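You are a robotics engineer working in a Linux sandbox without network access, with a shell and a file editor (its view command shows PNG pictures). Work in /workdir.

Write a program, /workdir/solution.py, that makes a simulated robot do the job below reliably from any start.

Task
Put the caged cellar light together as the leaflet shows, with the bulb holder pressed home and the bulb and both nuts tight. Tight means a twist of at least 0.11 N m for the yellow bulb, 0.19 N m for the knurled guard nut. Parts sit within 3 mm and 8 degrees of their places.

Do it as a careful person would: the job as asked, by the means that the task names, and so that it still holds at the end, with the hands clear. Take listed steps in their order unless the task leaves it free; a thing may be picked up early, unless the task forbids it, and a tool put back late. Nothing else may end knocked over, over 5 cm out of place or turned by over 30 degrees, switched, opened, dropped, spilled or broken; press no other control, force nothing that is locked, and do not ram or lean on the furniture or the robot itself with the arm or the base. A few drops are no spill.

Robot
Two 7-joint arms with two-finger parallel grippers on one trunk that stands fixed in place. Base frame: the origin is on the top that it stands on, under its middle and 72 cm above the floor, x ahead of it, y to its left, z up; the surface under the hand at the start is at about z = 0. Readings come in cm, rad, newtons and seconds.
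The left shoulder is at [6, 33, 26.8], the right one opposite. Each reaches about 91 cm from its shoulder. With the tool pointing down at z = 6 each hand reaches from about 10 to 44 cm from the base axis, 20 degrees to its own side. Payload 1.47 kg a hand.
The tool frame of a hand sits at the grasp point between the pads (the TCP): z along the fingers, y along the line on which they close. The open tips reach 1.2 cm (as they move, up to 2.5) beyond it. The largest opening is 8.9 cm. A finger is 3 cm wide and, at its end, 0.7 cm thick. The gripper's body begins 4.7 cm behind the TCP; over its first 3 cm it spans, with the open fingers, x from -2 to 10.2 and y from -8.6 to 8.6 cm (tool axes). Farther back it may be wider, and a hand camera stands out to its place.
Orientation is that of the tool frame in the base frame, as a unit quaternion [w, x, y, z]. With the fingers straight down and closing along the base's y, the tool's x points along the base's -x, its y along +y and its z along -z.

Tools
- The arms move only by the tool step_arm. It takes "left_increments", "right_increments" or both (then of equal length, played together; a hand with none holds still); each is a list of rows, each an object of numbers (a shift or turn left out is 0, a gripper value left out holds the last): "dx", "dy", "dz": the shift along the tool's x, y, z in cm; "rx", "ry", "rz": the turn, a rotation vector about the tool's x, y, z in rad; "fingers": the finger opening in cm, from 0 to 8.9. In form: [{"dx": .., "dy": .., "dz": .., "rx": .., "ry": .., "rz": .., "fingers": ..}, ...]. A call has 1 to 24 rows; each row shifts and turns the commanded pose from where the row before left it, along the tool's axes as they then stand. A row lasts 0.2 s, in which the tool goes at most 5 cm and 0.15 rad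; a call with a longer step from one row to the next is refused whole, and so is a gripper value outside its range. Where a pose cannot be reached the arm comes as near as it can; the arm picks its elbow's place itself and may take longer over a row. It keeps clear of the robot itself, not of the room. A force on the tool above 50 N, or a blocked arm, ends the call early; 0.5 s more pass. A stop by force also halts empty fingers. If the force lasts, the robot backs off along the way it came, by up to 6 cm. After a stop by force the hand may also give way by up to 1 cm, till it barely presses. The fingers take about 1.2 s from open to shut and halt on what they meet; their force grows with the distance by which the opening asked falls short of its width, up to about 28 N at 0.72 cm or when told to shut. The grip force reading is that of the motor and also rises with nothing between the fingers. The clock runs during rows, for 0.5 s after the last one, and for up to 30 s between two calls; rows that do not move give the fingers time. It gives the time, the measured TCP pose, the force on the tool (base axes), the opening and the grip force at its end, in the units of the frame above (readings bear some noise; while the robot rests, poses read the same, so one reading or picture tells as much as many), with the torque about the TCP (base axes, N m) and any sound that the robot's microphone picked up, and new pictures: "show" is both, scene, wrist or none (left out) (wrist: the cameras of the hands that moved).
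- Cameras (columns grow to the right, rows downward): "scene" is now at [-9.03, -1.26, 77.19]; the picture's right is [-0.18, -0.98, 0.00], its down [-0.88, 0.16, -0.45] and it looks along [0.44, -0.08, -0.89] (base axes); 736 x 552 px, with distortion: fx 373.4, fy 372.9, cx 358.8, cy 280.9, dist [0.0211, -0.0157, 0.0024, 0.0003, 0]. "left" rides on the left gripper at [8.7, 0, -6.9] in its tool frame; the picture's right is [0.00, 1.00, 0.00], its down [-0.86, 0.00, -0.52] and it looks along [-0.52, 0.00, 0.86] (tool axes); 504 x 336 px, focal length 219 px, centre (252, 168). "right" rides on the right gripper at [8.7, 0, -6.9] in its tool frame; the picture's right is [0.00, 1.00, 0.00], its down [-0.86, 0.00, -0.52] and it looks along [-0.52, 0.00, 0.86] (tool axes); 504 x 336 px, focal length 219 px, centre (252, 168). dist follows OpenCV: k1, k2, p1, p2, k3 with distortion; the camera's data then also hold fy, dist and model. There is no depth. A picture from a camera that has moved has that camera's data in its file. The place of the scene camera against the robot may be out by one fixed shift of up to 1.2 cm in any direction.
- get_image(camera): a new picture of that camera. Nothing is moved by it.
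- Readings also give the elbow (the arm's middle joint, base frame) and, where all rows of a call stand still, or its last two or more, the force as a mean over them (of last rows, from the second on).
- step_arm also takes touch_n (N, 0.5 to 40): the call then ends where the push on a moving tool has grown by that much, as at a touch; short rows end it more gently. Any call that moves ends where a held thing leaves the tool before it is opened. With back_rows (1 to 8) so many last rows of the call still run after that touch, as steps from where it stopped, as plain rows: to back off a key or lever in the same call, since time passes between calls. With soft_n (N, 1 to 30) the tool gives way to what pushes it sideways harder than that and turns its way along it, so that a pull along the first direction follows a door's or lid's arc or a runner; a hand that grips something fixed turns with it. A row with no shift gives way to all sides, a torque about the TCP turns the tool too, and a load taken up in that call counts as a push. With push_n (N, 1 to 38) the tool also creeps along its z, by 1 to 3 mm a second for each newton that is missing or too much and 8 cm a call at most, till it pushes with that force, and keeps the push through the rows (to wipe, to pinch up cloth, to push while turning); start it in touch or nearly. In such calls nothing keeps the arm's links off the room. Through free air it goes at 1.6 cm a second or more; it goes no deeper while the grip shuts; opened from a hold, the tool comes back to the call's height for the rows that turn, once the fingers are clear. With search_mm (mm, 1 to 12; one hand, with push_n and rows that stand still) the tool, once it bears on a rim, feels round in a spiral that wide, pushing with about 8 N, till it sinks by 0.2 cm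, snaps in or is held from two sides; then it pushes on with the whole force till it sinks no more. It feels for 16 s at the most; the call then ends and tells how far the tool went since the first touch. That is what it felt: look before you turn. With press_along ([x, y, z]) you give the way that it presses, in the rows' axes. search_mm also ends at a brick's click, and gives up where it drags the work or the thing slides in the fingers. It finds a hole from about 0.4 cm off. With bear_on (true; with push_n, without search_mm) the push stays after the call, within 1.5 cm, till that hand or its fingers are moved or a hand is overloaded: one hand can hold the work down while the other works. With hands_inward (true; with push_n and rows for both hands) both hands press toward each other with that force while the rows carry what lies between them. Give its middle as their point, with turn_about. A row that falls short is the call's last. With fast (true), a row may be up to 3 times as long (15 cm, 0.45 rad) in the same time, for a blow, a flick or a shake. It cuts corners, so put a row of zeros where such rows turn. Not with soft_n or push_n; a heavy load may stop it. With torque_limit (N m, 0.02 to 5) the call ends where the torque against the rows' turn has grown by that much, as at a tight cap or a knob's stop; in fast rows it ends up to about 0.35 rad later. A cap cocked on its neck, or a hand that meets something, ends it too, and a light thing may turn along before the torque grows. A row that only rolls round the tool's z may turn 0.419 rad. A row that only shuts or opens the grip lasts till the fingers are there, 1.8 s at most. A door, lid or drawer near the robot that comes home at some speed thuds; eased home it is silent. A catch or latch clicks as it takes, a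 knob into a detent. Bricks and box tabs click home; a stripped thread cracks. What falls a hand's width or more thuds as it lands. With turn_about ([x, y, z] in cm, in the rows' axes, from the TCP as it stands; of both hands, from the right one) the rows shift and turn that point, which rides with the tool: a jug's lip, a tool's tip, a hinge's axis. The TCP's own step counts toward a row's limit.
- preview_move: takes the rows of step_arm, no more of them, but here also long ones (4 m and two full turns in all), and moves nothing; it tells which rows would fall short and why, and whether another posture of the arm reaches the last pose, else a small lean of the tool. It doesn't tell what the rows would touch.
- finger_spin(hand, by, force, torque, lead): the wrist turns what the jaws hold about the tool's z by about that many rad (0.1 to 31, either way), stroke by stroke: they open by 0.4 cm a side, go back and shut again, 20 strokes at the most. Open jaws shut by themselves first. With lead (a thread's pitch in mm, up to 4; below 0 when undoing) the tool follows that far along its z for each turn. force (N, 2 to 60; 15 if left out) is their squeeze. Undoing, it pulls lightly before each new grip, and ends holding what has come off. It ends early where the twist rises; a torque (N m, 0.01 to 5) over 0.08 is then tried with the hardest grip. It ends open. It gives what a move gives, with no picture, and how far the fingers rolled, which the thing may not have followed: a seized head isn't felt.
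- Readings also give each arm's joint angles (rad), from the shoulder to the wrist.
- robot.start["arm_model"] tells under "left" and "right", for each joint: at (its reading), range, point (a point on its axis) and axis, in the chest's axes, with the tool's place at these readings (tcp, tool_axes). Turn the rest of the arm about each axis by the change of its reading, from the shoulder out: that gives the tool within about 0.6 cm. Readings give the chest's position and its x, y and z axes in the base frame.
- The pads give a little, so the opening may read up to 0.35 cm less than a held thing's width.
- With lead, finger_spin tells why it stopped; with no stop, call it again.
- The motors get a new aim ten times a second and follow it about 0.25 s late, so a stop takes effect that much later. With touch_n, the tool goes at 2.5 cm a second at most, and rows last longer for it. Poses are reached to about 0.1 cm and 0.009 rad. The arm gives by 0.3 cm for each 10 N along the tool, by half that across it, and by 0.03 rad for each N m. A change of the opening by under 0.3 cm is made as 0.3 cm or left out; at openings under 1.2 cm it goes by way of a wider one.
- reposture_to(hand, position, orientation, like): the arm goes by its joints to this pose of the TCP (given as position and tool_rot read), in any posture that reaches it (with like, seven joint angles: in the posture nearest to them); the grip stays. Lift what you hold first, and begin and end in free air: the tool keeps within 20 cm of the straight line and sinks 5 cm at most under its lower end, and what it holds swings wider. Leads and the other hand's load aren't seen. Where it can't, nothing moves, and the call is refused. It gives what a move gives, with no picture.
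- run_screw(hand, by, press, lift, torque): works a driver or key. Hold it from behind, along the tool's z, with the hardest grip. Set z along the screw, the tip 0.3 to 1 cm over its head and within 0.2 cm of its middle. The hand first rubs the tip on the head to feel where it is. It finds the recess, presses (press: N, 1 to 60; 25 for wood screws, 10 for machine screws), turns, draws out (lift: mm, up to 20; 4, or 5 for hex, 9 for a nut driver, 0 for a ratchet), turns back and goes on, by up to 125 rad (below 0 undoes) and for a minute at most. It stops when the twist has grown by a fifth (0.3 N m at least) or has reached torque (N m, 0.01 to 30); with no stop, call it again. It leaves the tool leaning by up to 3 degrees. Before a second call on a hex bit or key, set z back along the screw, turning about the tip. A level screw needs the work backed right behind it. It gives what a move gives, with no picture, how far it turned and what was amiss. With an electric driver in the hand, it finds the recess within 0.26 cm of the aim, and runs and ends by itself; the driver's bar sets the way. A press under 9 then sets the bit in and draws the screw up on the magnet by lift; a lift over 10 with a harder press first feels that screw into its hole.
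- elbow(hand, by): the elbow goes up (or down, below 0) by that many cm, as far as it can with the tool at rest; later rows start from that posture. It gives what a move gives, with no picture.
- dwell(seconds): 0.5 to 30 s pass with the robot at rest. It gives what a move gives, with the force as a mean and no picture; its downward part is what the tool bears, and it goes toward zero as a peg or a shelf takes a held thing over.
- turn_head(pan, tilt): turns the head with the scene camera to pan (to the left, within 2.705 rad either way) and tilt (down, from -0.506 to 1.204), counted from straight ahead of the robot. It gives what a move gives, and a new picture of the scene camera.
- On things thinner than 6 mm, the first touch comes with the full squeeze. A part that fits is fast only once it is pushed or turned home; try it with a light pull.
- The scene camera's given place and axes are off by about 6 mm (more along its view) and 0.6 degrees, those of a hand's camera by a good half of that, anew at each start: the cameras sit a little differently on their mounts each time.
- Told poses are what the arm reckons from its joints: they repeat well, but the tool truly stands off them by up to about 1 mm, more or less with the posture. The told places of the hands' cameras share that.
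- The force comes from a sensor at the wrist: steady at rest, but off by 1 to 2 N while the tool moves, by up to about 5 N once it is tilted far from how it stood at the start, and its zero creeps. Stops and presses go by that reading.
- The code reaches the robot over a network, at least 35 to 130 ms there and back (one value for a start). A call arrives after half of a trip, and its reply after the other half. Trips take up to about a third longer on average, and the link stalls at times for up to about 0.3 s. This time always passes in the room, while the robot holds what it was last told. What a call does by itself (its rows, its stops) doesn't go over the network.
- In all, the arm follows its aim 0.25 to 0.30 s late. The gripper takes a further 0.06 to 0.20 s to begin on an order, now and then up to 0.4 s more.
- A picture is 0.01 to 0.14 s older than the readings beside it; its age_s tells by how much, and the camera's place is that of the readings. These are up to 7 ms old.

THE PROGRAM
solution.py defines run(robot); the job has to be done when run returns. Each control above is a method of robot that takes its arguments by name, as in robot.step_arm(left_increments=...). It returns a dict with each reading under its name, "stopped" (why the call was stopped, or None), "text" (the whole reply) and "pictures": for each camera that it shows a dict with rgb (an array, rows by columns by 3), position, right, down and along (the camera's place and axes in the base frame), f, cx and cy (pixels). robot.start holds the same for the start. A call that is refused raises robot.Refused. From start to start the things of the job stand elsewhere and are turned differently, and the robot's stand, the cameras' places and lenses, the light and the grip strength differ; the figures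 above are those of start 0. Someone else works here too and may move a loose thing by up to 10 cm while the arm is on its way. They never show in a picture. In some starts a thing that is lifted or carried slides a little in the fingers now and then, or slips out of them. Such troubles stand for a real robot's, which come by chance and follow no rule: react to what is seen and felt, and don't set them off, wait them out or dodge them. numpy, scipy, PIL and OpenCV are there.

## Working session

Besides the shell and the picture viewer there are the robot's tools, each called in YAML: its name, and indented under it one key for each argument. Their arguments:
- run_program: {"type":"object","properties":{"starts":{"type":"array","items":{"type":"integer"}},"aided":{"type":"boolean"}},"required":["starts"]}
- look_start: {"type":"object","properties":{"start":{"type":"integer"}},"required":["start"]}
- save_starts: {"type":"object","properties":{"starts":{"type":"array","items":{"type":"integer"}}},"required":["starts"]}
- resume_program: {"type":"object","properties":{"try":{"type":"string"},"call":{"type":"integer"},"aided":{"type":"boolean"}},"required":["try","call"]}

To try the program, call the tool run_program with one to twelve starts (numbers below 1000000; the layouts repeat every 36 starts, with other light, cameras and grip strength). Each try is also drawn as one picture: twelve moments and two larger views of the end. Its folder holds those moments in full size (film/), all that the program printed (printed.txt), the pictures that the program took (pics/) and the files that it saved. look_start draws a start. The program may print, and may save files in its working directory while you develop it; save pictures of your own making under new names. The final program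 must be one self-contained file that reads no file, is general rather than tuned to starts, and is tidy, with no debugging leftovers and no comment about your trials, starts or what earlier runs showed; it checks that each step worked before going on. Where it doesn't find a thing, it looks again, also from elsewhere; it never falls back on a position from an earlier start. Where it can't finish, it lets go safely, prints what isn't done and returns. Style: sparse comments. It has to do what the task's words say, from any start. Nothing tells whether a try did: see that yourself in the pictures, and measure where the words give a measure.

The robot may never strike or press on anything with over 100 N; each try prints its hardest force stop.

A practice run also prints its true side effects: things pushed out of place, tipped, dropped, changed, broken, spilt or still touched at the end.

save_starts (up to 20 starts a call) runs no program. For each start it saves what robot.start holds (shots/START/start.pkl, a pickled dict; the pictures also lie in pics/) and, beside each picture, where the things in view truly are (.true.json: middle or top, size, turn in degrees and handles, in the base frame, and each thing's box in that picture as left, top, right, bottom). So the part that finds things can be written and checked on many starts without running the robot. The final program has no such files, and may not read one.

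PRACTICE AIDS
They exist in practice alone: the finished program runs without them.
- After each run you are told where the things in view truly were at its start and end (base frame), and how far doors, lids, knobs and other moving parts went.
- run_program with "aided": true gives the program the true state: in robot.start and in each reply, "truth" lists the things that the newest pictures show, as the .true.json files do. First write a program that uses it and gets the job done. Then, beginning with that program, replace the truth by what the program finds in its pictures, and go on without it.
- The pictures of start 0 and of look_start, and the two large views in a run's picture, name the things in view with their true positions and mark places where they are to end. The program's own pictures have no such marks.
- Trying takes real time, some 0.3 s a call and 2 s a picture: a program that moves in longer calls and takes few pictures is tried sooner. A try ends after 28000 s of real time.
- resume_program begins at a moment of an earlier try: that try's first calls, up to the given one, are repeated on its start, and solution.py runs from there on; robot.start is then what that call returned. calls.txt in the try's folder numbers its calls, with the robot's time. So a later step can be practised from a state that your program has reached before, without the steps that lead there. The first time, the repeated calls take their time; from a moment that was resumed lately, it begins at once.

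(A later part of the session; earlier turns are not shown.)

```bash
cd /workdir; cat src/h_rig.py
```

```text
from g_grasps import *  # build: drop

ACROSS = np.array([90, -90])
# Target against the board, distance, elevation and bearing of the views that take in the whole work.
SURVEY = {'left': [((4, 18, 1.4), 33, 65, 150), ((-12, 12, 1.4), 33, 65, 30), ((0, 0, 6.8), 25, 50, 150),
                   ((0, 0, 6.8), 25, 60, 60)],
          'right': [((5, -20, 3.4), 33, 65, 210), ((-10, -20, 1.4), 33, 65, -20), ((0, 0, 6.8), 25, 50, 215),
                    ((0, 0, 6.8), 25, 60, -50)]}


def around(point, radius=3.0):
    return point + radius * np.array([0 * X, X, -X, Y, -Y])


class Rig:
    """The robot, and what it has seen of the things before it."""

    def __init__(self, robot):
        self.robot, self.state = robot, robot.start
        self.table, self.mast, self.canopy = (Thing(shape, np.eye(4)) for shape in (TABLE, MAST, UNEXPLORED))
        self.board, self.base, self.leaflet, self.room = map(Thing, (BOARD, BASE, LEAFLET, SURROUNDINGS))
        self.parts = light_parts()
        self.things = [self.table, self.mast, self.board, self.base, self.leaflet, self.room, *self.parts]
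        self.arms = [Arm(self, 'left'), Arm(self, 'right')]
        self.failures, self.chance = 0, np.random.default_rng(0)

    def whims(self, count):
        """Chance additions to costs, so that a step that keeps failing is tried in other ways."""
        return 0.8 * max(self.failures - 1, 0) * self.chance.random(count)

    @property
    def known(self):
        return [t for t in self.things if t.T is not None] + [arm.linkage.column for arm in self.arms]

    @property
    def loose(self):
        return [part for part in self.parts if not part.seated and all(arm.held is not part for arm in self.arms)]

    def track_base(self, views):
        """Follows the base, which has some play between its pegs, and what is on it."""
        things, found = [self.base, *(part for part in self.parts if part.seated)], []
        starts = [thing.T for thing in things]
        for reaches in (3, 2, 2), (8, 6, 4, 2):
            for thing, T in zip(things, starts):
                thing.T = T
            fit([Unknown(things, (0.3, 0.3, 0.005, 0.001, 0.001, 0.04), self.base.T)], views, self.known, reaches)
            found.append((agreement(self.base, views, self.known), [thing.T for thing in things]))
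        for thing, T in zip(things, max(found, key=lambda pair: pair[0])[1]):
            thing.T = T

    def look(self, points, distance, elevation, bearing=None, arms=None, low=False):
        """A list with one picture of the points, or an empty one where no hand gets a view."""
        for arm in arms or sorted(self.arms, key=lambda arm: norm(arm.linkage.shoulder - points[0])):
            arm.other.park()
            with contextlib.suppress(Trouble):
                arm.travel(arm.viewpoints(points, distance, elevation, bearing, [] if low else [self.canopy]))
                return [arm.picture()]
        return []

    def look_twice(self, target, radius, distance, elevation):
        views = self.look(around(target, radius), distance, elevation)
        bearing = heading(views[0].eye - target) if views else 180
        return views + self.look(around(target, radius), distance, elevation, bearing + ACROSS)

    def find_board(self):
        views = [arm.view(self.robot.start) for arm in self.arms]
        for y in (-14, 12, -40, None):
            found = []
            for T in standing_guesses(BOARD, (-6, 0, 6), lattice((30, -10), (16, 44), 1.0), 1.2, views, self.known, 3):
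                board, base = Thing(BOARD, T), Thing(BASE, T)
                fit([Unknown([board, base], (2, 2, 0.01, 0.001, 0.001, 0.1), T)], views, self.known,
                    (14, 12, 10, 8, 6, 5, 4, 3, 2, 2), True)
                found.append((min(likeness(board, views, [base]), agreement(base, views, [board])), board.T))
                for arm in self.arms:
                    arm.mount.offset = np.zeros(6)
            score, T = max(found, key=lambda pair: pair[0])
            if score > 0.33:
                self.board.T = self.base.T = self.room.T = T
                self.canopy = Thing(Shape(hull=[LOOSE_ROOM, LEAFLET_ROOM]), T)
                return
            if y is not None:
                views = [view for arm, aside in zip(self.arms, (10, -10))
                         for view in self.look(around(np.array([28, y + aside, 2.0])), 40, 70, 180, [arm])]
        raise Trouble('the board with the base is not to be seen')

    def survey(self, turned=0):
        return [view for arm in self.arms for target, distance, elevation, bearing in SURVEY[arm.side]
                for view in self.look(around(apply(self.board.T, target)), distance, elevation, bearing + turned, [arm])]

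    def explore(self):
        """Finds the board, learns how the cameras sit, and then finds the leaflet and the parts."""
        self.find_board()
        views = self.survey()
        fit([Unknown([t], (1, 1, 0.01, 0.001, 0.001, 0.03), t.T) for t in (self.board, self.base)], views, self.known,
            (14, 12, 10, 8, 6, 5, 4, 3, 2, 2), True)
        table = apply(self.board.T, level(np.r_[lattice((14, 0), (3, 32), 1), lattice((-15, 0), (4, 32), 1)], 0.05))
        table = table.reshape(-1, 3)
        for arm in self.arms:
            hues = [view.sample(view.hues, view.project(table)[None])[0][view.shows(table, self.known)]
                    for view in views if view.mount is arm.mount]
            arm.mount.grey = tuple(np.median(np.concatenate(hues), 0).tolist())
        self.find_leaflet(views)
        self.find_parts(views)

    def find_leaflet(self, views):
        xy, found = lattice(self.board.T[:2, 3] + (28, 0), (9, 15), 0.8), []
        for T in standing_guesses(LEAFLET, range(-15, 16, 3), xy, 0.8, views, self.known, 4):
            found.append(Thing(LEAFLET, T))
            fit([Unknown(found[-1:], (2, 2, 0.05, 0.005, 0.005, 0.1), T)], views, self.known, (7, 5, 4, 3, 2, 2))
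        best = max(found, key=lambda thing: agreement(thing, views, self.known))
        if agreement(best, views, self.known) > 0.35:
            self.leaflet.T, self.canopy = best.T, Thing(Shape(hull=[LOOSE_ROOM]), self.board.T)
        else:
            self.things.append(Thing(Shape(hull=[LEAFLET_ROOM]), self.board.T))

    def find_parts(self, views, reach=(26, 37)):
        for part in sorted(self.loose, key=lambda part: part.shape is NUT):
            if part.T is None:
                T, score = search(part, self.board.T[:3, 3], reach, self.board, views, self.known)
                part.T = T if score > 0.8 * SURE else None

    def notice_changes(self, views):
        """Looks for the loose parts that the pictures should show where they were, but don't."""
        for part in self.loose:
            if part.T is not None:
                seen = [view for view in views if norm(view.eye - part.middle) < 22 + 3 * part.size
                        and view.shows(apply(part.T, part.core.skin), [t for t in self.known if t is not part]).mean() > 0.6]
                if seen and not self.stays(part, seen, 0.8):
                    T, score = search(part, part.middle, 12, self.board, views, self.known)
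                    part.T = T if score > SURE else None

    def stays(self, part, views, within):
        """Whether the pictures show the part so near to where it is thought to be."""
        thing, others = Thing(part.shape, part.T), [t for t in self.known if t is not part]
        fit([Unknown([thing], (0.4, 0.4, 0.2, 0.05, 0.05, 0.05))], views, others, (5, 3, 2))
        aside = max(norm(np.cross(thing.middle - part.middle, unit(part.middle - view.eye))) for view in views)
        return aside < within and likeness(thing, views, others) > 0.55 * SURE

    def locate(self, part):
        """Finds out just how the part lies, and gives the pictures that show it."""
        views = []
        if part.T is None and part.left_at is not None:
            views = self.look_twice(level(part.left_at[:2], 2.0), 6, 28, 62)
            T, score = search(part, part.left_at, 13, self.board, views, self.known)
            part.T = T if score > SURE else None
        for attempt in range(5):
            if part.T is None or attempt < 2 and any(p.T is None for p in self.loose):
                self.find_parts(self.survey(50 * attempt) + views, (26 + 2 * attempt, 37 + 2 * attempt))
            if part.T is None:
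                continue
            target = part.middle
            points = around(target + 0.3 * Z, 0.6 * part.size)
            views = self.look(points, 25, 62)
            self.notice_changes(views)
            if part.T is None or norm(part.middle - target) > 3 or attempt < 1 and any(p.T is None for p in self.loose):
                continue
            bearing = heading(views[0].eye - target) if views else 180
            for aside in (70, -70):
                views += self.look(points, 15 + 1.5 * part.size, 42, bearing + aside, low=True)
            part.T, score = search(part, part.middle, 2, self.board, views, self.known)
            if score > SURE:
                settle(part, self.board, views, self.known)
                part.left_at = None
                return views
            part.T = None
        raise Trouble(f'the {part.name} is not to be found')
```

```bash
cd /workdir; cat src/i_job.py
```

```text
from h_rig import *  # build: drop

ATTEMPTS = 8


class Job(Rig):
    def height(self, part):
        """How far the part is above its seat."""
        return part.T[2, 3] - (self.base.T @ part.seat)[2, 3]

    def reach(self, arm, path, width=None):
        """Brings the hand to the start of a path, in a posture from which it can follow it."""
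        arm.other.park()
        if width:
            arm.open_aloft(width)
        arm.travel(arm.postures_for(path, arm.obstacles()))

    def pick(self, arm, plan, part, views):
        """Lowers the open hand round the part, after a last look at it, and lifts it."""
        hold = plan.here.hold
        self.reach(arm, plan.pick, hold.opening)
        view, planned = arm.picture(), plan.here.T
        if not self.stays(part, [view], 0.3):
            raise Trouble(f'the {part.name} is no longer where it was')
        settle(part, self.board, [*views, view], self.known)
        R = rotvec(turn_between(planned, part.T) * Z * bool(part.key)) @ planned[:3, :3]
        grip = inverse(plan.pick[1]) @ planned
        tool = pose(part.middle - R @ part.shape.middle, R) @ inverse(grip)
        if arm.move(shifted(tool, 1.2 * Z), 0.6, touch_n=6) or arm.move(tool, 0.3, touch_n=5):
            arm.unload()
        if norm(arm.pose[:3, 3] - tool[:3, 3]) > 0.3 or not (self.failures > 1 or self.stays(part, [arm.picture()], 0.5)):
            arm.move(plan.pick[0], 0.6)
            raise Trouble(f'the hand did not come round the {part.name}')
        if not -0.5 < arm.fingers(0) - hold.width < 0.25:
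            arm.fingers(hold.opening)
            arm.move(plan.pick[0], 0.6, touch_n=8)
            raise Trouble(f'the fingers did not close on the {part.name}')
        arm.hold(part, grip)
        if arm.lift(2, 0.5, touch_n=12) or arm.lift(HOVER - 2):
            raise Trouble(f'the {part.name} did not come up')

    def sight(self, arm, watcher=None):
        """Measures how the part sits in the hand, and where the base is."""
        part, views = arm.held, [a.picture() for a in (arm, watcher) if a]
        pinch = inverse(part.T) @ pose(apply(part.T, part.hold.stations[0] * Z), arm.pose[:3, :3])
        shift = 0.06 if part.shape is NUT else 0.15
        guesses = [(part.T, (shift, 0.05, shift, 0.005, 0.008, 0.005), 1.15),
                   *((T, (0.3, 0.08, 0.3, 0.02, 0.08, 0.02), 1) for T in slide_guesses(part, part.T @ pinch, views))]
        found = []
        for part.T, slack, favour in guesses:
            fit([Unknown([part], slack, part.T @ pinch)], views, self.known)
            found.append((favour * likeness(part, views, self.known), part.T))
        score, part.T = max(found, key=lambda pair: pair[0])
        if score < 0.7 * SURE:
            raise Trouble(f'the {part.name} is not seen in the hand')
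        arm.grip = inverse(arm.pose) @ part.T
        if watcher:
            self.track_base(views)

    def aim(self, arm, height, axis):
        """The tool pose that holds the part along the axis at this height above its seat."""
        part, seat = arm.held, self.base.T @ arm.held.seat
        R = swing(part.axis, axis) @ part.T[:3, :3]
        if part.key:
            R = turn(Z, wrapped(heading(seat[:, 0]) - heading(R[:, 0]), 180)) @ R
        return pose(seat[:3, 3] + height * Z, R) @ inverse(arm.grip)

    def line_up(self, arm, watcher, height, axis):
        """Brings the part to this height over its seat, and corrects its place until the pictures agree."""
        goal = self.aim(arm, height, axis)
        for _ in range(4):
            if arm.move(goal, 0.6, touch_n=6):
                return
            self.sight(arm, watcher)
            last, goal = goal @ arm.grip, self.aim(arm, height, axis)
            wanted = goal @ arm.grip
            if norm(wanted[:2, 3] - last[:2, 3]) < 0.08 and norm(turn_between(wanted, last)) < 0.08 / arm.held.size + 0.006:
                break
        arm.move(goal, 0.6, touch_n=6)

    def pass_on(self, giver, plan, path, width):
        """Holds the gasket out, where the other hand comes in along the path and takes it over."""
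        part, taker, ring = giver.held, giver.other, plan.ring
        taker.open_aloft(width + 1.5)
        if not taker.go([plan.postures[taker]]):
            giver.step_aside()
            taker.travel([plan.postures[taker]])
            giver.travel([plan.postures[giver]])
        giver.move(self.aim(giver, ring[2, 3] - part.seat[2, 3], ring[:3, 2]), 0.6, touch_n=8)
        self.sight(giver, taker)
        shift = pose(part.T[:3, 3], swing(ring[:3, 2], part.axis) @ ring[:3, :3]) @ inverse(ring)
        if taker.move(shift @ path[0]) or taker.move(shift @ path[1], 0.3, touch_n=5) or abs(taker.fingers(0) - width) > 0.35:
            taker.fingers(width + 1.5)
            taker.move(path[0], 0.6)
            raise Trouble(f'the {taker.side} hand did not get hold of the {part.name}')
        self.release(giver, -4 * giver.pose[:3, 2], giver.span + 1.4)
        taker.hold(part, inverse(path[1]) @ ring)

    def post_watcher(self, arm, plan):
        """Brings the free hand to where its camera sees the part go to its seat."""
        part, watcher = arm.held, arm.other
        seat = (self.base.T @ part.seat)[:3, 3]
        points = np.concatenate([around(seat + (z - part.seat[2, 3]) * Z + 0.5 * Z, part.core.high[0] + 0.3)[1:]
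                                 for z in part.gates])
        lowest = arm.linkage.solve(min(plan.place, key=lambda tool: tool[2, 3]), arm.joints)[0][0]
        in_use = [self.canopy, *arm.body(lowest), *arm.body((lowest + arm.joints) / 2)]
        with contextlib.suppress(Trouble):
            watcher.travel(watcher.viewpoints(points, 23, 32, heading((arm.pose @ CAMERA)[:3, 3] - seat) + ACROSS, in_use))
            return watcher

    def sink(self, arm, height, touch):
        """Lowers the part to this height above its seat, or until it touches."""
        part = arm.held
        rest = self.height(part) - height
        if rest < 0.8 or not arm.lift(0.6 - rest, 0.3, touch_n=touch):
            arm.lift(height - self.height(part), 0.12, touch_n=touch)
        return self.height(part)

    def insert(self, arm, gap):
        """Takes the part from its last gate to its seat; tells whether it got there."""
        part = arm.held
        if gap:
            return self.sink(arm, gap, 3) < gap + part.leeway
        if self.sink(arm, -0.15, 6) > (0.1 if part.shape is NUT else part.leeway):
            arm.press(7, search_mm=3)
            arm.unload()
            self.sink(arm, -0.15, 6)
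        there = self.height(part) <= part.leeway
        if there and part.shape is HOLDER:
            arm.press(30)
            if 'snap' not in self.state['text']:
                arm.press(38)
            there = self.height(part) < 0.2
        arm.unload()
        return there

    def release(self, arm, away, opening):
        arm.held.left_at, arm.held = arm.held.middle, None
        arm.fingers(min(arm.span + 0.75, opening))
        if opening > arm.span + 1:
            arm.fingers(opening)
        clear = shifted(arm.aimed, away)
        arm.move(shifted(arm.aimed, 1.5 * unit(away)), 0.4, touch_n=8)
        arm.move(clear, 1.0)

    def set_down(self, arm, path):
        self.reach(arm, path)
        arm.move(path[1], 0.3, touch_n=5)
        arm.unload()
        self.release(arm, HOVER * Z, arm.span + 1.6)

    def lower(self, arm, watcher, plan):
        part = arm.held
        self.sight(arm, watcher)
        for gate in part.gates:
            self.line_up(arm, watcher, gate - part.seat[2, 3], plan.axis)
        for _ in range(3):
            if self.insert(arm, plan.gap):
                return
            arm.lift(max(part.gates[-1] - part.seat[2, 3] - self.height(part), 0.6), 0.4)
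            self.sight(arm, watcher)
            self.line_up(arm, watcher, self.height(part), plan.axis)
        raise Trouble(f'the {part.name} does not go to its seat')

    def seat(self, plan, part):
        arm, watcher = plan.arm, self.post_watcher(plan.arm, plan)
        try:
            self.lower(arm, watcher, plan)
        except Trouble:
            arm.lift(plan.place[0][2, 3] - arm.pose[2, 3], 0.6)
            raise
        else:
            self.release(arm, plan.away, 1.3 if plan.gap else part.hold.opening)
            if plan.gap:
                arm.lift(10)
            self.inspect(part, [a.picture() for a in (arm, watcher) if a])
        finally:
            arm.other.park()
        if not part.seated:
            raise Trouble(f'the {part.name} is not on its seat')

    def accept(self, part):
        """Notes the part as seated if it lies so. One with a thread may stand loosely in it or be screwed in."""
        threaded = bool(part.torque)
        seat = shifted(self.base.T @ part.seat, np.clip(self.height(part), -THREAD * threaded, 0) * Z)
        off = part.middle - apply(seat, part.shape.middle)
        if (norm(off[:2]) < 0.6 and abs(off[2]) < 0.3 + 0.15 * threaded and angle(part.axis, Z) < 9 + 6 * threaded
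                and not (part.key and abs(wrapped(heading(part.T[:, 0]) - heading(seat[:, 0]), 180)) > 8)):
            part.T, part.seated = seat, True
        return part.seated

    def inspect(self, part, views=None, sunk=0.0):
        """Finds out whether the part is on its seat; `sunk` is how far it is thought to be screwed in."""
        part.seated, part.T = False, shifted(self.base.T @ part.seat, -sunk * Z)
        views = views or self.look_twice(part.middle, part.size, 17 + 1.5 * part.size, 35)
        self.track_base(views)
        part.T = shifted(self.base.T @ part.seat, -sunk * Z)
        fit([Unknown([part], (0.5, 0.5, 0.5, 0.1, 0.1, 0.05))], views, self.known)
        if likeness(part, views, self.known) < 0.6 * SURE:
            part.T = None
        return part.T is not None and self.accept(part)

    def stroke(self, arm, part, tool, span):
        """Turns the part by one stroke, in small steps once it resists, and lets go; gives the twist that it bore."""
        centre, idle, count = part.T[:3, 3], arm.twist(part.T[:3, 3]), span // 8 + 1
        if abs(arm.fingers(0) - part.hold.width) > 0.4:
            raise Trouble(f'the fingers did not close on the {part.name}')
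        path = [shifted(swivelled(tool, centre, -span * s), -0.11 * s * Z) for s in np.arange(1, count + 1) / count]
        angles, twists = [0, 0], [0, 0]
        if arm.follow(path, torque_limit=0.5 * part.torque):
            while angles[-1] < span and twists[-1] < 1.7 * part.torque:
                stopped = arm.follow([swivelled(arm.aimed, centre, -16 * part.torque)])
                angles.append(np.degrees(norm(turn_between(tool, arm.aimed))))
                twists.append(arm.twist(centre) - idle)
                if stopped or len(angles) > span:
                    break
        arm.fingers(part.hold.width + 0.8)
        twists = twists - (arm.twist(centre) - idle) * np.array(angles) / max(angles[-1], 1)
        return (twists[1:] + twists[:-1]).max() / 2

    def screw(self, arm, part, tool, span):
        """Turns the part until it bears well over its torque, or just over it in two strokes, as when the pads slip."""
        before = 0.0
        for _ in range(2800 // span):
            twist = self.stroke(arm, part, tool, span)
            if twist > 1.4 * part.torque or min(twist, before) > 1.1 * part.torque:
                return True
            gone, before = np.degrees(norm(turn_between(tool, arm.aimed))), twist
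            arm.follow([swivelled(tool, part.T[:3, 3], -a) for a in np.linspace(gone, 0, int(gone / 8) + 2)[1:]])

    def tighten(self, part):
        arm, path, span = plan_strokes(self, part)
        self.reach(arm, path, part.hold.opening)
        tight = False
        with contextlib.suppress(Trouble):
            tight = not arm.move(path[1], 0.4, touch_n=6) and self.screw(arm, part, path[1], span)
        arm.fingers(part.hold.opening)
        arm.lift(HOVER, 0.6)
        part.left_at = part.middle
        if not (self.inspect(part, sunk=THREAD) and tight and self.height(part) < -0.3 * THREAD):
            raise Trouble(f'the {part.name} does not get tight')

    def put_back(self, arm, path):
        """Puts down what the hand may hold: where the path ends, or else right below."""
        if arm.held:
            with contextlib.suppress(Trouble):
                self.set_down(arm, path)
        if arm.held:
            arm.lift(-arm.pose[2, 3], 0.5, touch_n=5)
            arm.unload()
            self.release(arm, HOVER * Z, arm.span + 1.6)

    def mount(self, part, views):
        plan, final = plan_carry(self, part)
        try:
            self.pick(plan.arm, plan, part, views)
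            if final:
                self.reach(plan.arm, plan.place)
                self.seat(plan, part)
            else:
                self.set_down(plan.arm, plan.place)
        finally:
            self.put_back(plan.arm, plan.pick)

    def mount_gasket(self, part, views):
        plan = Handover(self, part)
        try:
            self.pick(plan.giver, plan, part, views)
            plan.giver.travel([plan.postures[plan.giver]])
            self.sight(plan.giver)
            self.pass_on(plan.giver, plan, plan.place, GasketHold.THICKNESS)
            self.seat(plan, part)
        finally:
            if plan.arm.held:
                with contextlib.suppress(Trouble):
                    self.pass_on(plan.arm, plan, plan.offer, part.hold.width)
            self.put_back(plan.arm, plan.place[:2])
            self.put_back(plan.giver, plan.pick)

    def found_seated(self, part):
        """Whether a part that has left the hand over its seat turns out to be on it."""
        seat = self.base.T @ part.seat
        return part.left_at is not None and norm(part.left_at[:2] - seat[:2, 3]) < 3 and self.inspect(part)

    def complete(self, part):
        """Mounts the part and, if it is to be tight, tightens it; a step that fails is begun again."""
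        part.done, self.failures, reason = False, 0, f'the {part.name} cannot be turned the right way up'
        for arm in self.arms:
            arm.caution = 0.0
        for _ in range(ATTEMPTS):
            try:
                if not (part.seated or self.found_seated(part)):
                    views = self.locate(part)
                    if not self.accept(part):
                        (self.mount_gasket if part.shape is GASKET else self.mount)(part, views)
                if part.seated:
                    if part.torque:
                        self.tighten(part)
                    part.done = True
                    return
            except Trouble as trouble:
                self.failures, reason = self.failures + 1, str(trouble)
        raise Trouble(reason)


def run(robot):
    job = Job(robot)
    try:
        job.explore()
        # The second nut may take load off the first, which is therefore tightened once more.
        for part in [*job.parts, job.parts[-2]]:
            job.complete(part)
    except Trouble as trouble:
        print(f'Stopped because {trouble}. Not done:', ', '.join(part.name for part in job.parts if not part.done))
    for arm in job.arms:
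        arm.park()
```

```bash
cd /workdir; cat src/b_models.py; cat dev/hooks.py; cat dev/dry.py; cat /tmp/d.py; cat /tmp/f.py; cat dev/ed.py
```

```text
from a_geometry import *  # build: drop


def rod(radius, bottom, top, at=(0, 0)):
    return Turned([(0, bottom), (radius, bottom), (radius, top), (0, top)], at)


def ring(inner, outer, height):
    return Turned([(inner, 0), (outer, 0), (outer, height), (inner, height)])


def dome(radius, z):
    return [(radius * np.cos(a), z + radius * np.sin(a)) for a in np.radians(np.arange(0, 90, 12))] + [(0, z + radius)]


def bands(*rings):
    return [circle(radius, z, count=10) for radius, z in rings]


def frame_lines(low, high, z):
    points = [(low[0], low[1], z), (high[0], low[1], z), (high[0], high[1], z), (low[0], high[1], z)]
    return [line(a, b, int(norm(np.subtract(a, b)) / 1.2)) for a, b in zip(points, points[1:] + points[:1])]


def diamond(big, small, bottom, top):
    """The plate of the base or the guard, and its upper edge."""
    a = np.degrees(np.arcsin((big - small) / STUD))
    edge = []
    for side, half in ((1, 0), (-1, 180)):
        edge += [circle(small, top, (0, side * STUD), 6, (half + a, half + 180 - a)),
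                 circle(big, top, (0, 0), 8, (half - a, half + a))]
        for way in (1, -1):
            out = np.array([way * np.cos(np.radians(a)), side * np.sin(np.radians(a)), 0])
            edge.append(line(big * out + (0, 0, top), small * out + (0, side * STUD, top), 10))
    polygon = cv2.convexHull(joined(edge)[0][:, :2].astype(np.float32))[:, 0].astype(float)
    return Plate(polygon, bottom, top), edge


def base_shape():
    plate, edge = diamond(4.8, 1.2, 1.2, 1.87)
    body = Turned([(0, 1.4), (4.3, 1.4), (4.3, 4.0), (4.1, 4.22), (2.47, 4.22), (2.47, 5.5), (0, 5.5)])
    post = [(0, 1.4), (0.7, 1.4), (0.7, 5.15), (0.3, 5.15), (0.3, 6.3), (0.15, 6.6), (0, 6.6)]
    posts = [Turned(post, (0, y)) for y in (STUD, -STUD)]
    holes = [circle(0.24, 5.5, (0, y)) for y in (PIN, -PIN)]
    return Shape([plate, body, *posts, Box((3, -1, 1.8), (6, 1, 3.8))], curves=edge + holes)


def board_shape():
    rack = (2.2, -27), (7.8, -12)
    rails = [Box((-8.8, y - 0.4, 1), (-1.2, y + 0.4, 2)) for y in (22.9, 26.7)]
    return Shape([Box((-10, -30, 0), (10, 30, BOARD_TOP)), Box((*rack[0], 1), (*rack[1], 3.2))], rails,
                 frame_lines((-10, -30), (10, 30), BOARD_TOP) + frame_lines(*rack, 3.2) + [circle(1.4, 3.2, (5, -23.5))],
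                 colour=WOOD, paint=[line((x, -29, BOARD_TOP), (x, 29, BOARD_TOP), 12) for x in (-8, 8.5)])


def guard_shapes():
    """The guard, as much of it as looks alike from all sides, and the rest."""
    plate, edge = diamond(4.1, 1.1, 0, 0.4)
    knob, mouth = rod(1.1, 11.4, 13), circle(3.13, 0.4, count=30)
    hoops, bars = [circle(3.55, z, count=24) for z in (4.0, 8.1)], []
    for a in (45, 135, 225, 315):
        bow = [turn(Z, a) @ (r, 0, z) for r, z in ((3.6, 0.5), (3.6, 9.3), (3.3, 10.5), (2.2, 11.45), (1.1, 11.5))]
        bars += [line(p, q, round(norm(q - p) / 0.9)) for p, q in zip(bow, bow[1:])]
    cage = Turned([(0, 0.1), (3.75, 0.1), (3.75, 9.4), (3.45, 10.6), (2.3, 11.6), (0, 11.6)])
    holes = [circle(0.37, 0.4, (0, y)) for y in (STUD, -STUD)]
    return (Shape([plate, knob], [cage], [*edge, mouth, *holes], [Wires(hoops + bars, 0.13)]),
            Shape([knob], [cage], [mouth], [Wires(hoops, 0.13)]), Shape([plate], [], edge, [Wires(bars, 0.13)]))


def holder_shapes():
    """The bulb holder, its body and its pins."""
    body = Turned([(0, 0), (2.15, 0), (2.15, 0.8), (1.8, 0.8), (1.8, 3), (1.35, 3), (1.35, 0.87), (0, 0.87)])
    pins = [rod(0.2, -1.1, 0.1, (0, y)) for y in (PIN, -PIN)]
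    return Shape([body, *pins]), Shape([body]), Shape(pins)


def leaflet_shape():
    lean = pose((-9.7, 0, 0), turn(Y, np.degrees(np.arctan2(15.4, 26.5))))
    sheet = Box((0, -21, 0), (0.5, 21, 30.65), lean)
    a, b, c, d = apply(lean, [(0, -21, 0), (0, 21, 0), (0, 21, 30.65), (0, -21, 30.65)])
    return Shape([sheet], [Box((0.5, -21, -6), (16, 21, 24), lean), Box((4, -21, 0), (9.7, 21, 25))],
                 [line(a, b, 30), line(b, c, 24), line(c, d, 30), line(d, a, 24)])


def finger_tip(width):
    """How far the fingers reach beyond the TCP."""
    return np.sqrt(5.5 ** 2 - (width / 2 - 0.89) ** 2) - 3.0


def pad_edges(width):
    far, near, end, root = -1.41, 1.52, finger_tip(width) - 0.265, finger_tip(width) - 4.015
    sides = [((far, root + 0.5), (far, end - 0.5)), ((near, root + 0.5), (near, end - 0.5)),
             ((-1, end), (1, end)), ((-0.8, root), (0.8, root))]
    return joined([line((a[0], y, a[1]), (b[0], y, b[1]), 6) for a, b in sides for y in (width / 2, -width / 2)])


@functools.lru_cache(None)
def hand_model(width):
    """The gripper's shape, points on it and the room that each point should keep."""
    half, tip = width / 2, finger_tip(width)
    pieces = [(Box((-2.1, -5.4, -7.7), (3.5, 5.4, -4.7)), 1.5, 0.5),
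              (Box((-3.7, -4.6, -15), (3.7, 4.6, -8.2)), 2.0, 0.6),
              (Box((-5.6, -2, -12.3), (-3.2, 2, -8)), 1.5, 0.4),
              (Box((7.5, -1.8, -10.3), (11, 1.8, -6.3)), 1.4, 0.8),
              (Box((3.5, -1.4, -13), (8, 1.4, -9)), 2.0, 0.6)]
    for side in (1, -1):
        pieces += [(Box((-1.5, side * half, tip - 0.7), (1.5, side * (half + 0.7), tip)), 0.75, 0.1),
                   (Box((-1.5, side * half, tip - 4.2), (1.5, side * (half + 1.4), tip - 0.9)), 1.0, 0.15),
                   (Box((-1.1, side * (half + 0.4), tip - 5.4), (1.1, side * (half + 2.6), tip - 4.2)), 1.2, 0.3),
                   (Box((-1.1, side * (half + 0.8), -9), (1.1, side * (half + 4.2), tip - 5.6)), 1.7, 0.3)]
    skins = [box.skin(spacing) for box, spacing, _ in pieces]
    boxes = [box for box, _, _ in pieces]
    return (Shape(boxes[:3] + boxes[5:], boxes[3:5]), np.concatenate(skins),
            np.concatenate([np.full(len(skin), room) for skin, (_, _, room) in zip(skins, pieces)]))


def hand(width):
    return hand_model(round(float(np.clip(width, 0, OPEN)), 1))


OPEN = 8.9
STUD = 7.2
PIN = 0.9
BOARD_TOP = 1.2

# Ranges of redness and of yellow-green tint against the table's grey, and how soft their limits are.
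WOOD = (0.14, 0.42), (-0.14, 0.2), 0.06
COPPER = (0.42, 0.8), (-0.55, -0.08), 0.08
RED = (0.7, 9), (-9, -0.5), 0.2
YELLOW = (-0.2, 0.5), (0.2, 9), 0.14
GLASS = (-0.1, 0.15), (0.035, 0.22), 0.04

BASE = base_shape()
BOARD = board_shape()
LEAFLET = leaflet_shape()
GUARD, *GUARD_PIECES = guard_shapes()
HOLDER, *HOLDER_PIECES = holder_shapes()
COLLAR = Shape([ring(1.84, 2.35, 1.6)], colour=COPPER, paint=bands((2.1, 0.4), (2.1, 1.2)))
BULB = Shape([Turned([(0, 0), (0.5, 0), (1.28, 0.4), (1.28, 2.2), (1.35, 3.2), (1.55, 3.9), (1.75, 4.6), (2.03, 5.3),
                      *dome(2.1, 6.2)])], curves=[circle(1.31, 2.15)],
             colour=YELLOW, paint=bands((0.8, 3.3), (1.2, 4.8), (1.4, 6.9)))
GASKET = Shape([ring(2.6, 3.4, 0.5)], colour=RED, paint=[circle(3.0, 0.25, count=20)])
GLOBE = Shape([Turned([(0, 0), (3.5, 0), (3.5, 0.6), (3.0, 0.6), *dome(3.0, 8.2)], spacing=0.6)], clear=True,
              colour=GLASS, paint=bands((2.1, 2), (2.1, 4.5), (2.1, 7), (1.8, 9.3)))
NUT = Shape([Turned([(0.3, 0), (0.75, 0), (0.75, 0.5), (1.2, 0.5), (1.2, 1.5), (0.3, 1.5)], spacing=0.3)],
            colour=YELLOW, paint=bands((0.8, 1.0), (0.45, 0.4)))

MAST = Shape([rod(5.7, 0, 7), Box((-8, -2.9, 0), (8, 2.9, 10.5)), Box((-16, -3.5, 0), (3.5, 3.5, 18)),
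              Box((-20, -3.5, 0), (0, 3.5, 66))],
             [Box((-22, -12, 64), (4, 12, 95))])
TABLE = Shape(hull=[Box((-200, -200, -50), (200, 200, 0))])
SURROUNDINGS = Shape(hull=[Box((42, -200, 0), (90, 200, 200)), Box((-10, 38, 0), (20, 120, 9.5)),
                           Box((20, 42, 0), (50, 120, 29))])
UNEXPLORED = Shape(hull=[Box((10, -200, 0), (200, 200, 16)), Box((50, -200, 0), (200, 200, 30))])
LOOSE_ROOM = Box((-60, -38, 0), (26, 38, 14.5))
LEAFLET_ROOM = Box((0, -45, -10), (30, 45, 31), pose((11, 0, 0), turn(Y, 30)))
import pickle as _pk, time as _tm, traceback as _tb
np.set_printoptions(precision=2,suppress=True,linewidth=200)
_LOG=open('log.txt','w')
def log(*a): print(*a,file=_LOG,flush=True)
class Proxy:
    def __init__(s,r,n=0): s._r=r; s.n=n; s.start=r.start; s.Refused=r.Refused; s.last=r.start
    def __getattr__(s,name):
        f=getattr(s._r,name)
        def g(**k):
            s.n+=1
            try: r=f(**k)
            except s._r.Refused as e: log('  #%d %s REFUSED %s'%(s.n,name,e),{a:np.round(b,2).tolist() if a!='hand' else b for a,b in k.items() if 'incr' not in a},'from',s.last.get(k.get('hand','left')+'_joint angles')); raise
            if name=='preview_move': log('PREVIEW',r['text'][:200])
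            if name in('get_image','preview_move'): return r
            s.last=r
            h=k.get('hand') or ('left' if 'left_increments' in k else 'right'); rows=k.get(h+'_increments',[])
            o={a:(np.round(b,2).tolist()) for a,b in k.items() if a not in('hand','position','orientation','like') and 'incr' not in a}
            extra=[l for l in r['text'].split('\n') if 'heard' in l or 'reach' in l or 'search' in l or 'sank' in l]
            log('  #%d t%.0f %s %s %s'%(s.n,r['t'],name[:6],h[0],len(rows) or ''),o or '',np.array(r[h+'_position']),'F',np.array(r[h+'_ft_force']).round(1),'Tz %.3f'%r[h+'_wrist_torque'][2],'w',r[h+'_width'],('STOP '+r['stopped'].replace('the force on the tool changed by as much as was asked','touch').split('; the commanded')[0]) if r['stopped'] else '',*extra)
            return r
        return g
_N=[0]
def draw(tag,things,views,others,focus,rad,size=300):
    ims=[]
    for v in views:
        pts=np.concatenate([v.project(v.outline(t,[*things,*others])[0]) for t in things])
        c=v.project(np.array(focus,float)); h=rad*v.focus/max(local(v.T,focus)[2],3)
        k=size/2/h; A=np.array([[-k,0,size/2+k*c[0]],[0,-k,size/2+k*c[1]]])
        im=cv2.warpAffine(np.ascontiguousarray(v.rgb[...,::-1]),A,(size,size),flags=cv2.INTER_CUBIC); raw=im.copy()
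        for p in np.clip(pts@A[:,:2].T+A[:,2],-9,9999): cv2.circle(im,tuple((p*4).astype(int)),3,(0,255,0),-1,cv2.LINE_AA,2)
        ims.append(np.r_[im,raw])
    if ims: _N[0]+=1; cv2.imwrite('o%03d_%s.jpg'%(_N[0],tag.replace(' ','_')),np.concatenate(ims,1),[cv2.IMWRITE_JPEG_QUALITY,90]); return 'o%03d'%_N[0]
def tl(T): return '%s tilt %.1f yaw %.1f'%(T[:3,3],angle(T[:3,2],Z),heading(T[:,0]))
def wrap(cls,name,after=None):
    f=getattr(cls,name)
    def g(self,*a,**k):
        t0=_tm.process_time(); r=f(self,*a,**k)
        if after: after(self,r,*a,**k)
        return r
    setattr(cls,name,g)
_V=[]
wrap(Arm,'picture',lambda s,r:(_V.append(r),_V.__delitem__(slice(0,-3))))
def _loc(s,views,part): log('LOCATED',part.name,tl(part.T),'like %.2f'%likeness(part,views,s.known),draw('loc '+part.name,[part],views,s.known,part.middle,part.size*1.5+.5),'cpu %.0f'%_tm.process_time())
wrap(Rig,'locate',_loc)
def _sight(s,r,arm,watcher=None):
    base=bool(watcher)
    p=arm.held; vs=_V[-2:] if watcher else _V[-1:]; rel=inverse(s.base.T@p.seat)@p.T
    log('SIGHT',p.name,'rel',tl(rel),'grip',arm.grip[:3,3],'%.1f'%angle(arm.grip[:3,2],-Z),'like',np.array([likeness(p,[v],s.known) for v in vs]),'base',s.base.T[:3,3],'%.1f'%heading(s.base.T[:,0]),np.array([agreement(s.base,[v],s.known) for v in vs]),
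        draw('sight '+p.name,[p]+([s.base] if base else []),vs,s.known,p.middle,p.size*1.3+2.5))
wrap(Job,'sight',_sight)
wrap(Rig,'find_parts',lambda s,r,*a,**k:log('FOUND',*['\n    %s %s'%(p.name,None if p.T is None else tl(p.T)) for p in s.loose],'cpu %.0f'%_tm.process_time()))
_search=search
def search(part,centre,reach,*a):
    T,sc=_search(part,centre,reach,*a); log('search',part.name,reach,None if T is None else tl(T),'%.2f'%sc); return T,sc
_plan=plan_carry
def plan_carry(rig,part):
    dump(rig,'plan',part=rig.parts.index(part))
    p,final=_plan(rig,part); log('PLAN',part.name,p.arm.side,'cost %.1f gap %.1f'%(p.cost,p.gap),'tilts %.0f %.0f'%(angle(-p.pick[1][:3,2],Z),angle(-p.place[1][:3,2],Z)),'final' if final else 'hold %d rest '%part.holds.index(p.here.hold)+tl(p.there.T),'cpu %.0f'%_tm.process_time()); return p,final
_fit=fit
_chk=Job.inspect
def _check(s,part,views=None,sunk=0.0):
    global fit
    def ff(u,views,*a,**k):
        _fit(u,views,*a,**k)
        if u[0].things==[part]: log('SEAT',part.name,tl(pose(local(s.base.T@part.seat,part.middle)-part.shape.middle,part.T[:3,:3])),'like %.2f'%likeness(part,views,s.known),len(views),'base',s.base.T[:3,3],'%.1f'%heading(s.base.T[:,0]),draw('seat '+part.name,[part,s.base],views,s.known,part.middle,part.size*1.3+2.5))
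    fit=ff
    try: return _chk(s,part,views,sunk)
    finally: fit=_fit
Job.inspect=_check
_TR=[]
_stays=Rig.stays
def _st(s,part,views,within):
    r=_stays(s,part,views,within)
    if not r or within==0.5: log('STAYS',part.name,within,r,'%.2f'%likeness(part,views,s.known),'' if r else draw('stays '+part.name,[part],views,s.known,part.middle,part.size*1.5+2))
    return r
Rig.stays=_st
_stroke=Job.stroke
def _sk(s,arm,part,tool,span):
    r=_stroke(s,arm,part,tool,span); part.strokes=getattr(part,'strokes',0)+1
    if r: log('TIGHT',part.name,'%.3f'%r,'after',part.strokes,'strokes of',span)
    return r
Job.stroke=_sk
_tinit=Trouble.__init__
Trouble.__init__=lambda s,m:(log('TROUBLE',m),_TR.append(m),_tinit(s,m))[2]
def snapshot(job,tag):
    _pk.dump(dict(n=job.robot.n,things=[t.T for t in job.things[:6]],parts=[(p.T,p.seat,p.seated,p.done) for p in job.parts],mounts=[(a.mount.offset,a.mount.grey) for a in job.arms]),open('snap_%s.pkl'%tag.replace(' ','_'),'wb')); log('SNAP',tag,'call',job.robot.n)
def restore(job,path,n=0):
    d=_pk.load(open(path,'rb')); job.robot.n=n or d['n']
    for t,T in zip(job.things,d['things']): t.T=T
    for p,v in zip(job.parts,d['parts']): p.T,_,p.seated,p.done=v; p.seat=v[1] if p.seated else p.seat
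    for a,(o,g) in zip(job.arms,d['mounts']): a.mount.offset,a.mount.grey=o,g
    job.canopy=Thing(Shape(hull=[LOOSE_ROOM]),job.board.T)
_ps=plan_strokes
def plan_strokes(rig,part):
    r=_ps(rig,part); log('STROKES',part.name,r[0].side,r[2],'tilt %.0f'%angle(-r[1][1][:3,2],Z),r[1][1][:3,3],'cpu %.0f'%_tm.process_time()); return r

_route=Arm.route
def _rt(s,goal,high):
    r=_route(s,goal,high)
    if r is None: log('NO ROUTE',s.side,high,s.joints,goal); dump(s.rig,'route',goal=goal,side=s.side)
    return r
Arm.route=_rt
DEBUG=0

_H=Handover.__init__
def _hi(s,rig,part):
    _H(s,rig,part); log('HANDOVER taker',s.arm.side,'cost %.1f tilt %.0f gap %.2f bearing %.0f'%(s.cost,angle(s.axis,Z),s.gap,heading(s.away)),'cpu %.0f'%_tm.process_time())
Handover.__init__=_hi
_ins=Job.insert
def _insert(s,arm,gap):
    r=_ins(s,arm,gap)
    if DEBUG: s.sight(arm,arm.other)
    return r
Job.insert=_insert

def dump(job,tag,**k):
    st=lambda r:{a:b for a,b in r.items() if a not in('pictures','truth')}
    _pk.dump(dict(k,start=st(job.robot.start),state=st(job.state),things=[t.T for t in job.things[:6]],parts=[(p.T,p.seat,p.seated,p.done) for p in job.parts],mounts=[(a.mount.offset,a.mount.grey) for a in job.arms],n=job.robot.n,
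        held=[(a.held and job.parts.index(a.held),a.grip,a.caution) for a in job.arms]),open('dump_%s_%d.pkl'%(tag,job.robot.n),'wb'))
_complete=Job.complete
def _cp(s,part):
    _complete(s,part); snapshot(s,part.name)
Job.complete=_cp
_explore=Rig.explore
def _ex(s):
    _explore(s); log('BOARD',tl(s.board.T),'base',tl(s.base.T),'leaflet',s.leaflet.T is not None,[a.mount.offset*(1,1,1,57,57,57) for a in s.arms]); snapshot(s,'explored')
Rig.explore=_ex
_run=run
def run(robot):
    p=Proxy(robot)
    try: _run(p)
    except Exception: log(_tb.format_exc()); print('EXC',_tb.format_exc()[-200:])
    log('END cpu %.0f'%_tm.process_time()); print('calls',p.n,'cpu %.0f'%_tm.process_time(),'troubles',len(_TR))
class Abort(Exception): pass
LIMIT=3
def _guard(cls,name):
    f=getattr(cls,name)
    def g(s,*a,**k):
        if s.failures>=LIMIT: raise Abort('too many failures')
        return f(s,*a,**k)
    setattr(cls,name,g)
_guard(Job,'found_seated'); _guard(Job,'tighten')
import os as _os
log('ENV',_os.cpu_count(),{k:v for k,v in _os.environ.items() if 'THREAD' in k},cv2.getNumThreads())
"""dry.py [-v] [-p] starts...: the job with a kinematic robot and perfect sight."""
import sys,glob,pickle,time,traceback,copy,collections
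import numpy as np
src='\n\n\n'.join(''.join(l for l in open(p) if '# build: drop' not in l).strip('\n') for p in sorted(glob.glob('/workdir/src/[a-z]_*.py')))
import os; fn='/tmp/sol%d.py'%os.getpid(); open(fn,'w').write(src); exec(compile(src,fn,'exec'))
np.set_printoptions(precision=2,suppress=True,linewidth=200)
ATTEMPTS=3; V='-v' in sys.argv
NAMES=dict(zip(['porcelain bulb holder','copper collar','yellow bulb','globe gasket','glass globe','wire guard'],range(6)))
class Fake:
    class Refused(Exception): pass
    def __init__(s,n):
        s.start={k:v for k,v in pickle.load(open(f'/workdir/shots/{n}/start.pkl','rb')).items() if k!='pictures'}
        s.st=dict(s.start,stopped=None,text='snap'); s.t=0; s.n=0; s.pics=0; s.expect=0; s.notes=[]
    def put(s,arm,q):
        T=arm.linkage.chain(q)[2][0]; h=arm.side
        s.st=dict(s.st,**{h+'_position':T[:3,3],h+'_tool_rot':np.roll(Rotation.from_matrix(T[:3,:3]).as_quat(),1),h+'_joint angles':np.array(q)}); return s.st
    def reposture_to(s,hand,position,orientation,like):
        arm=s.job.arms[hand=='right']; s.t+=0.6+np.abs(like-arm.joints).max(); s.n+=1
        q=np.linspace(arm.joints,like,12); r=arm.links_room(q,arm.obstacles()).min()
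        if r<0: s.notes.append('swing room %.1f'%r)
        return s.put(arm,like)
    def step_arm(s,left_increments=None,right_increments=None,**o):
        arm=s.job.arms[left_increments is None]; T=arm.aimed; q=arm.joints; s.n+=1; s.t+=0.6; qs=[]
        for row in left_increments or right_increments:
            s.t+=0.25
            if 'fingers' in row: s.t+=0.6; s.st=dict(s.st,**{arm.side+'_width':row['fingers'] or s.expect}); continue
            T=nudged(T,np.array([row[k] for k in('dx','dy','dz','rx','ry','rz')]))
            qq,ok=arm.linkage.solve(T,q,margin=0.02); q=qq[0]; qs.append(q)
            if not ok[0]: s.notes.append('SHORT '+arm.side); break
        if qs:
            ob=arm.obstacles(); r=arm.links_room(np.array(qs),ob).min()
            if r<-0.3: s.notes.append('links %.1f'%r)
            r=hand_room(arm.linkage.chain(np.array(qs))[2],arm.width,[t for t in ob if t is not s.part]).min()
            if r<-0.25: s.notes.append('hand %.1f'%r)
        return s.put(arm,q)
class Shot:
    def __init__(s,arm): s.T=arm.pose@CAMERA; s.eye=s.T[:3,3]; arm.rig.robot.pics+=1
fit=settle=lambda *a,**k:None
likeness=agreement=lambda *a:0.5
slide_guesses=lambda *a:[]
search=lambda part,*a:(part.T,0.5)
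Arm.picture=lambda s:Shot(s)
Rig.stays=lambda *a:True
Rig.notice_changes=Rig.track_base=lambda *a:None
def before(cls,name,pre):
    f=getattr(cls,name)
    def g(self,*a,**k): pre(self,*a,**k); return f(self,*a,**k)
    setattr(cls,name,g)
before(Job,'pick',lambda s,arm,plan,part,v:setattr(s.robot,'expect',plan.here.hold.width))
before(Job,'pass_on',lambda s,g,r,p,w:setattr(s.robot,'expect',w))
_stroke=Job.stroke
def stroke(s,arm,part,tool,span): s.robot.expect=part.hold.width; _stroke(s,arm,part,tool,span); s.robot.notes.append('%s%d'%(arm.side[0],span)); return 1
Job.stroke=stroke
_route=Arm.route
def route(s,goal,high):
    t=time.process_time(); r=_route(s,goal,high); t=time.process_time()-t
    if r is None and (t>.5 or not high): s.rig.robot.notes.append('noroute%s%d(%.0fs)'%(s.side[0],high,t))
    if r and not high: s.rig.robot.notes.append('low')
    return r
Arm.route=route
_dt=Arm.detour
def dt(s,*a):
    t=time.process_time(); r=_dt(s,*a); s.rig.robot.notes.append('det%s%s'%(len(r)-2 if r else 'X','(%.0fs)'%(time.process_time()-t) if time.process_time()-t>1.5 else '')); return r
Arm.detour=dt
before(Arm,'step_aside',lambda s:s.rig.robot.notes.append('ASIDE'))
_pc=plan_carry
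def plan_carry(rig,part):
    p,final=_pc(rig,part); rig.robot.notes.append('%s%d/%d c%.1f%s%s'%(p.arm.side[0],angle(-p.pick[1][:3,2],Z),angle(-p.place[1][:3,2],Z),p.cost,' g%.1f'%p.gap if p.gap else '','' if final else '->%d'%part.holds.index(p.here.hold))); return p,final
_pw=Job.post_watcher
def pw(s,arm,plan):
    w=_pw(s,arm,plan)
    if not w: s.robot.notes.append('NOWATCH')
    else:
        d=(w.pose@CAMERA)[:3,3]-(s.base.T@arm.held.seat)[:3,3]; e=(arm.pose@CAMERA)[:3,3]-(s.base.T@arm.held.seat)[:3,3]
        s.robot.notes.append('w%d,%d,%d'%(norm(d),90-angle(d,Z),abs(wrapped(heading(d)-heading(e),360))))
    return w
Job.post_watcher=pw
_ti=Trouble.__init__
def ti(s,m): _ti(s,m); R.notes.append('!'+m.replace('the ','').replace(' arm finds no free way',' noway'))
Trouble.__init__=ti
def setup(n):
    global R
    R=Fake(n); job=R.job=Job(R); R.part=None
    cal=pickle.load(open(f'/workdir/dev/cache/cal{n}.pkl','rb')); job.board.T=job.room.T=cal[0]; job.base.T=cal[1]
    job.leaflet.T=pickle.load(open(f'/workdir/dev/cache/leaf{n}.pkl','rb'))[0]; k=6
    for name,T in pickle.load(open(f'/workdir/dev/cache/ref{n}.pkl','rb')):
        if name in NAMES: job.parts[NAMES[name]].T=T
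        else: job.parts[k].T=T; k+=1
    job.parts[0].T=pose(job.parts[0].T[:3,3]); job.canopy=Thing(Shape(hull=[LOOSE_ROOM]),job.board.T)
    for p in job.parts:
        up=Z*np.sign(p.axis[2])
        if angle(p.axis,up)<4: p.T=pose(p.T[:3,3],swing(p.axis,up)@p.T[:3,:3])
        skin=apply(p.T,p.core.skin); gap=(skin[:,2]-ground(job.board,skin)).min()
        if abs(gap)<0.4: p.T=shifted(p.T,-gap*Z)
    seed=int(os.environ.get('SEED',0))
    if seed:
        job.chance=r=np.random.default_rng(seed+n); job.base.T=job.base.T@pose(np.r_[r.uniform(-.4,.4,2),0],turn(Z,-3))
    return job
def dry(n,only=None):
    t0=time.process_time(); job=setup(n); out=[]
    if only is None: job.survey(); out+=R.notes
    for k,p in enumerate(job.parts):
        if only is not None and k not in only: 
            if k<max(only): p.T,p.seated=shifted(job.base.T@p.seat,-THREAD*bool(p.torque)*Z),True
            continue
        R.notes=[]; R.part=p; t1=time.process_time()
        try: job.complete(p)
        except Trouble as e: R.notes.append('FAILED'); p.T,p.seated=job.base.T@p.seat,True
        except Exception: print(traceback.format_exc()); break
        out.append('%s[%s %.0fs]'%(p.name.replace('bulb h','h')[:2],' '.join(k+('*%d'%c if c>1 else '') for k,c in collections.Counter(R.notes).items()),time.process_time()-t1))
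    print(n,' '.join(out),'t%.0f n%d p%d cpu%.0f'%(R.t,R.n,R.pics,time.process_time()-t0),flush=True)
if __name__=='__main__':
    jobs=[(int(a.split(':')[0]),[int(c) for c in a.split(':')[1]] if ':' in a else None) for a in sys.argv[1:] if a[0]!='-']
    if '-p' in sys.argv:
        import cProfile,pstats; cProfile.run('[dry(*j) for j in jobs]','/tmp/prof'); st=pstats.Stats('/tmp/prof'); st.strip_dirs().sort_stats('cumtime').print_stats(42)
    else: [dry(*j) for j in jobs]
exec(open('/workdir/dev/dry.py').read().split("if __name__")[0])
_po=Job.pass_on
def po(s,giver,plan,path,width):
    t=giver.other; t.go=lambda goals:(t.__dict__.pop('go'),None)[1]
    _po(s,giver,plan,path,width)
Job.pass_on=po
for n in range(36): dry(n,[3])
exec(open('/workdir/dev/dry.py').read().split("if __name__")[0])
for n in (12,21):
    job=setup(n)
    for p in job.parts[:3]: p.T,p.seated=shifted(job.base.T@p.seat,-THREAD*bool(p.torque)*Z),True
    print(n,[(p.name,p.middle) for p in job.parts[4:]],job.base.T[:3,3],job.leaflet.T[:3,3])
    seen={}
    _c=Handover.consider
    def c(s,arm,q,path,ring,gap,cost):
        s.cost=np.inf; _c(s,arm,q,path,ring,gap,cost)
        key=(arm.side,round(angle(ring[:3,2],Z)),round(gap,1))
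        seen.setdefault(key,[]).append((round(s.cost,1),round(heading(ring[:3,0])),round(arm.links_room(q,s.here.obstacles)[0],1))); s.cost=9
    Handover.consider=c
    Handover(job,job.parts[3]); Handover.consider=_c
    for k,v in seen.items(): print(k,[tuple(map(float,x)) for x in sorted(v)[:6]])
A,B,C,D,E,F,G,H,I=['/workdir/src/'+n+'.py' for n in 'a_geometry b_models c_kinematics d_vision e_arm f_search g_grasps h_rig i_job'.split()]
HK='/workdir/dev/hooks.py'
def sub(path, old, new):
    t=open(path).read()
    assert t.count(old)==1, (path, old, t.count(old))
    open(path,'w').write(t.replace(old,new))
def cut(path, first, last, new):
    """replaces from `first` up to (not including) `last`"""
    t=open(path).read(); assert t.count(first)==1,(first,t.count(first)); a=t.index(first); b=t.index(last,a+1) if last else len(t)
    open(path,'w').write(t[:a]+new+t[b:])
```

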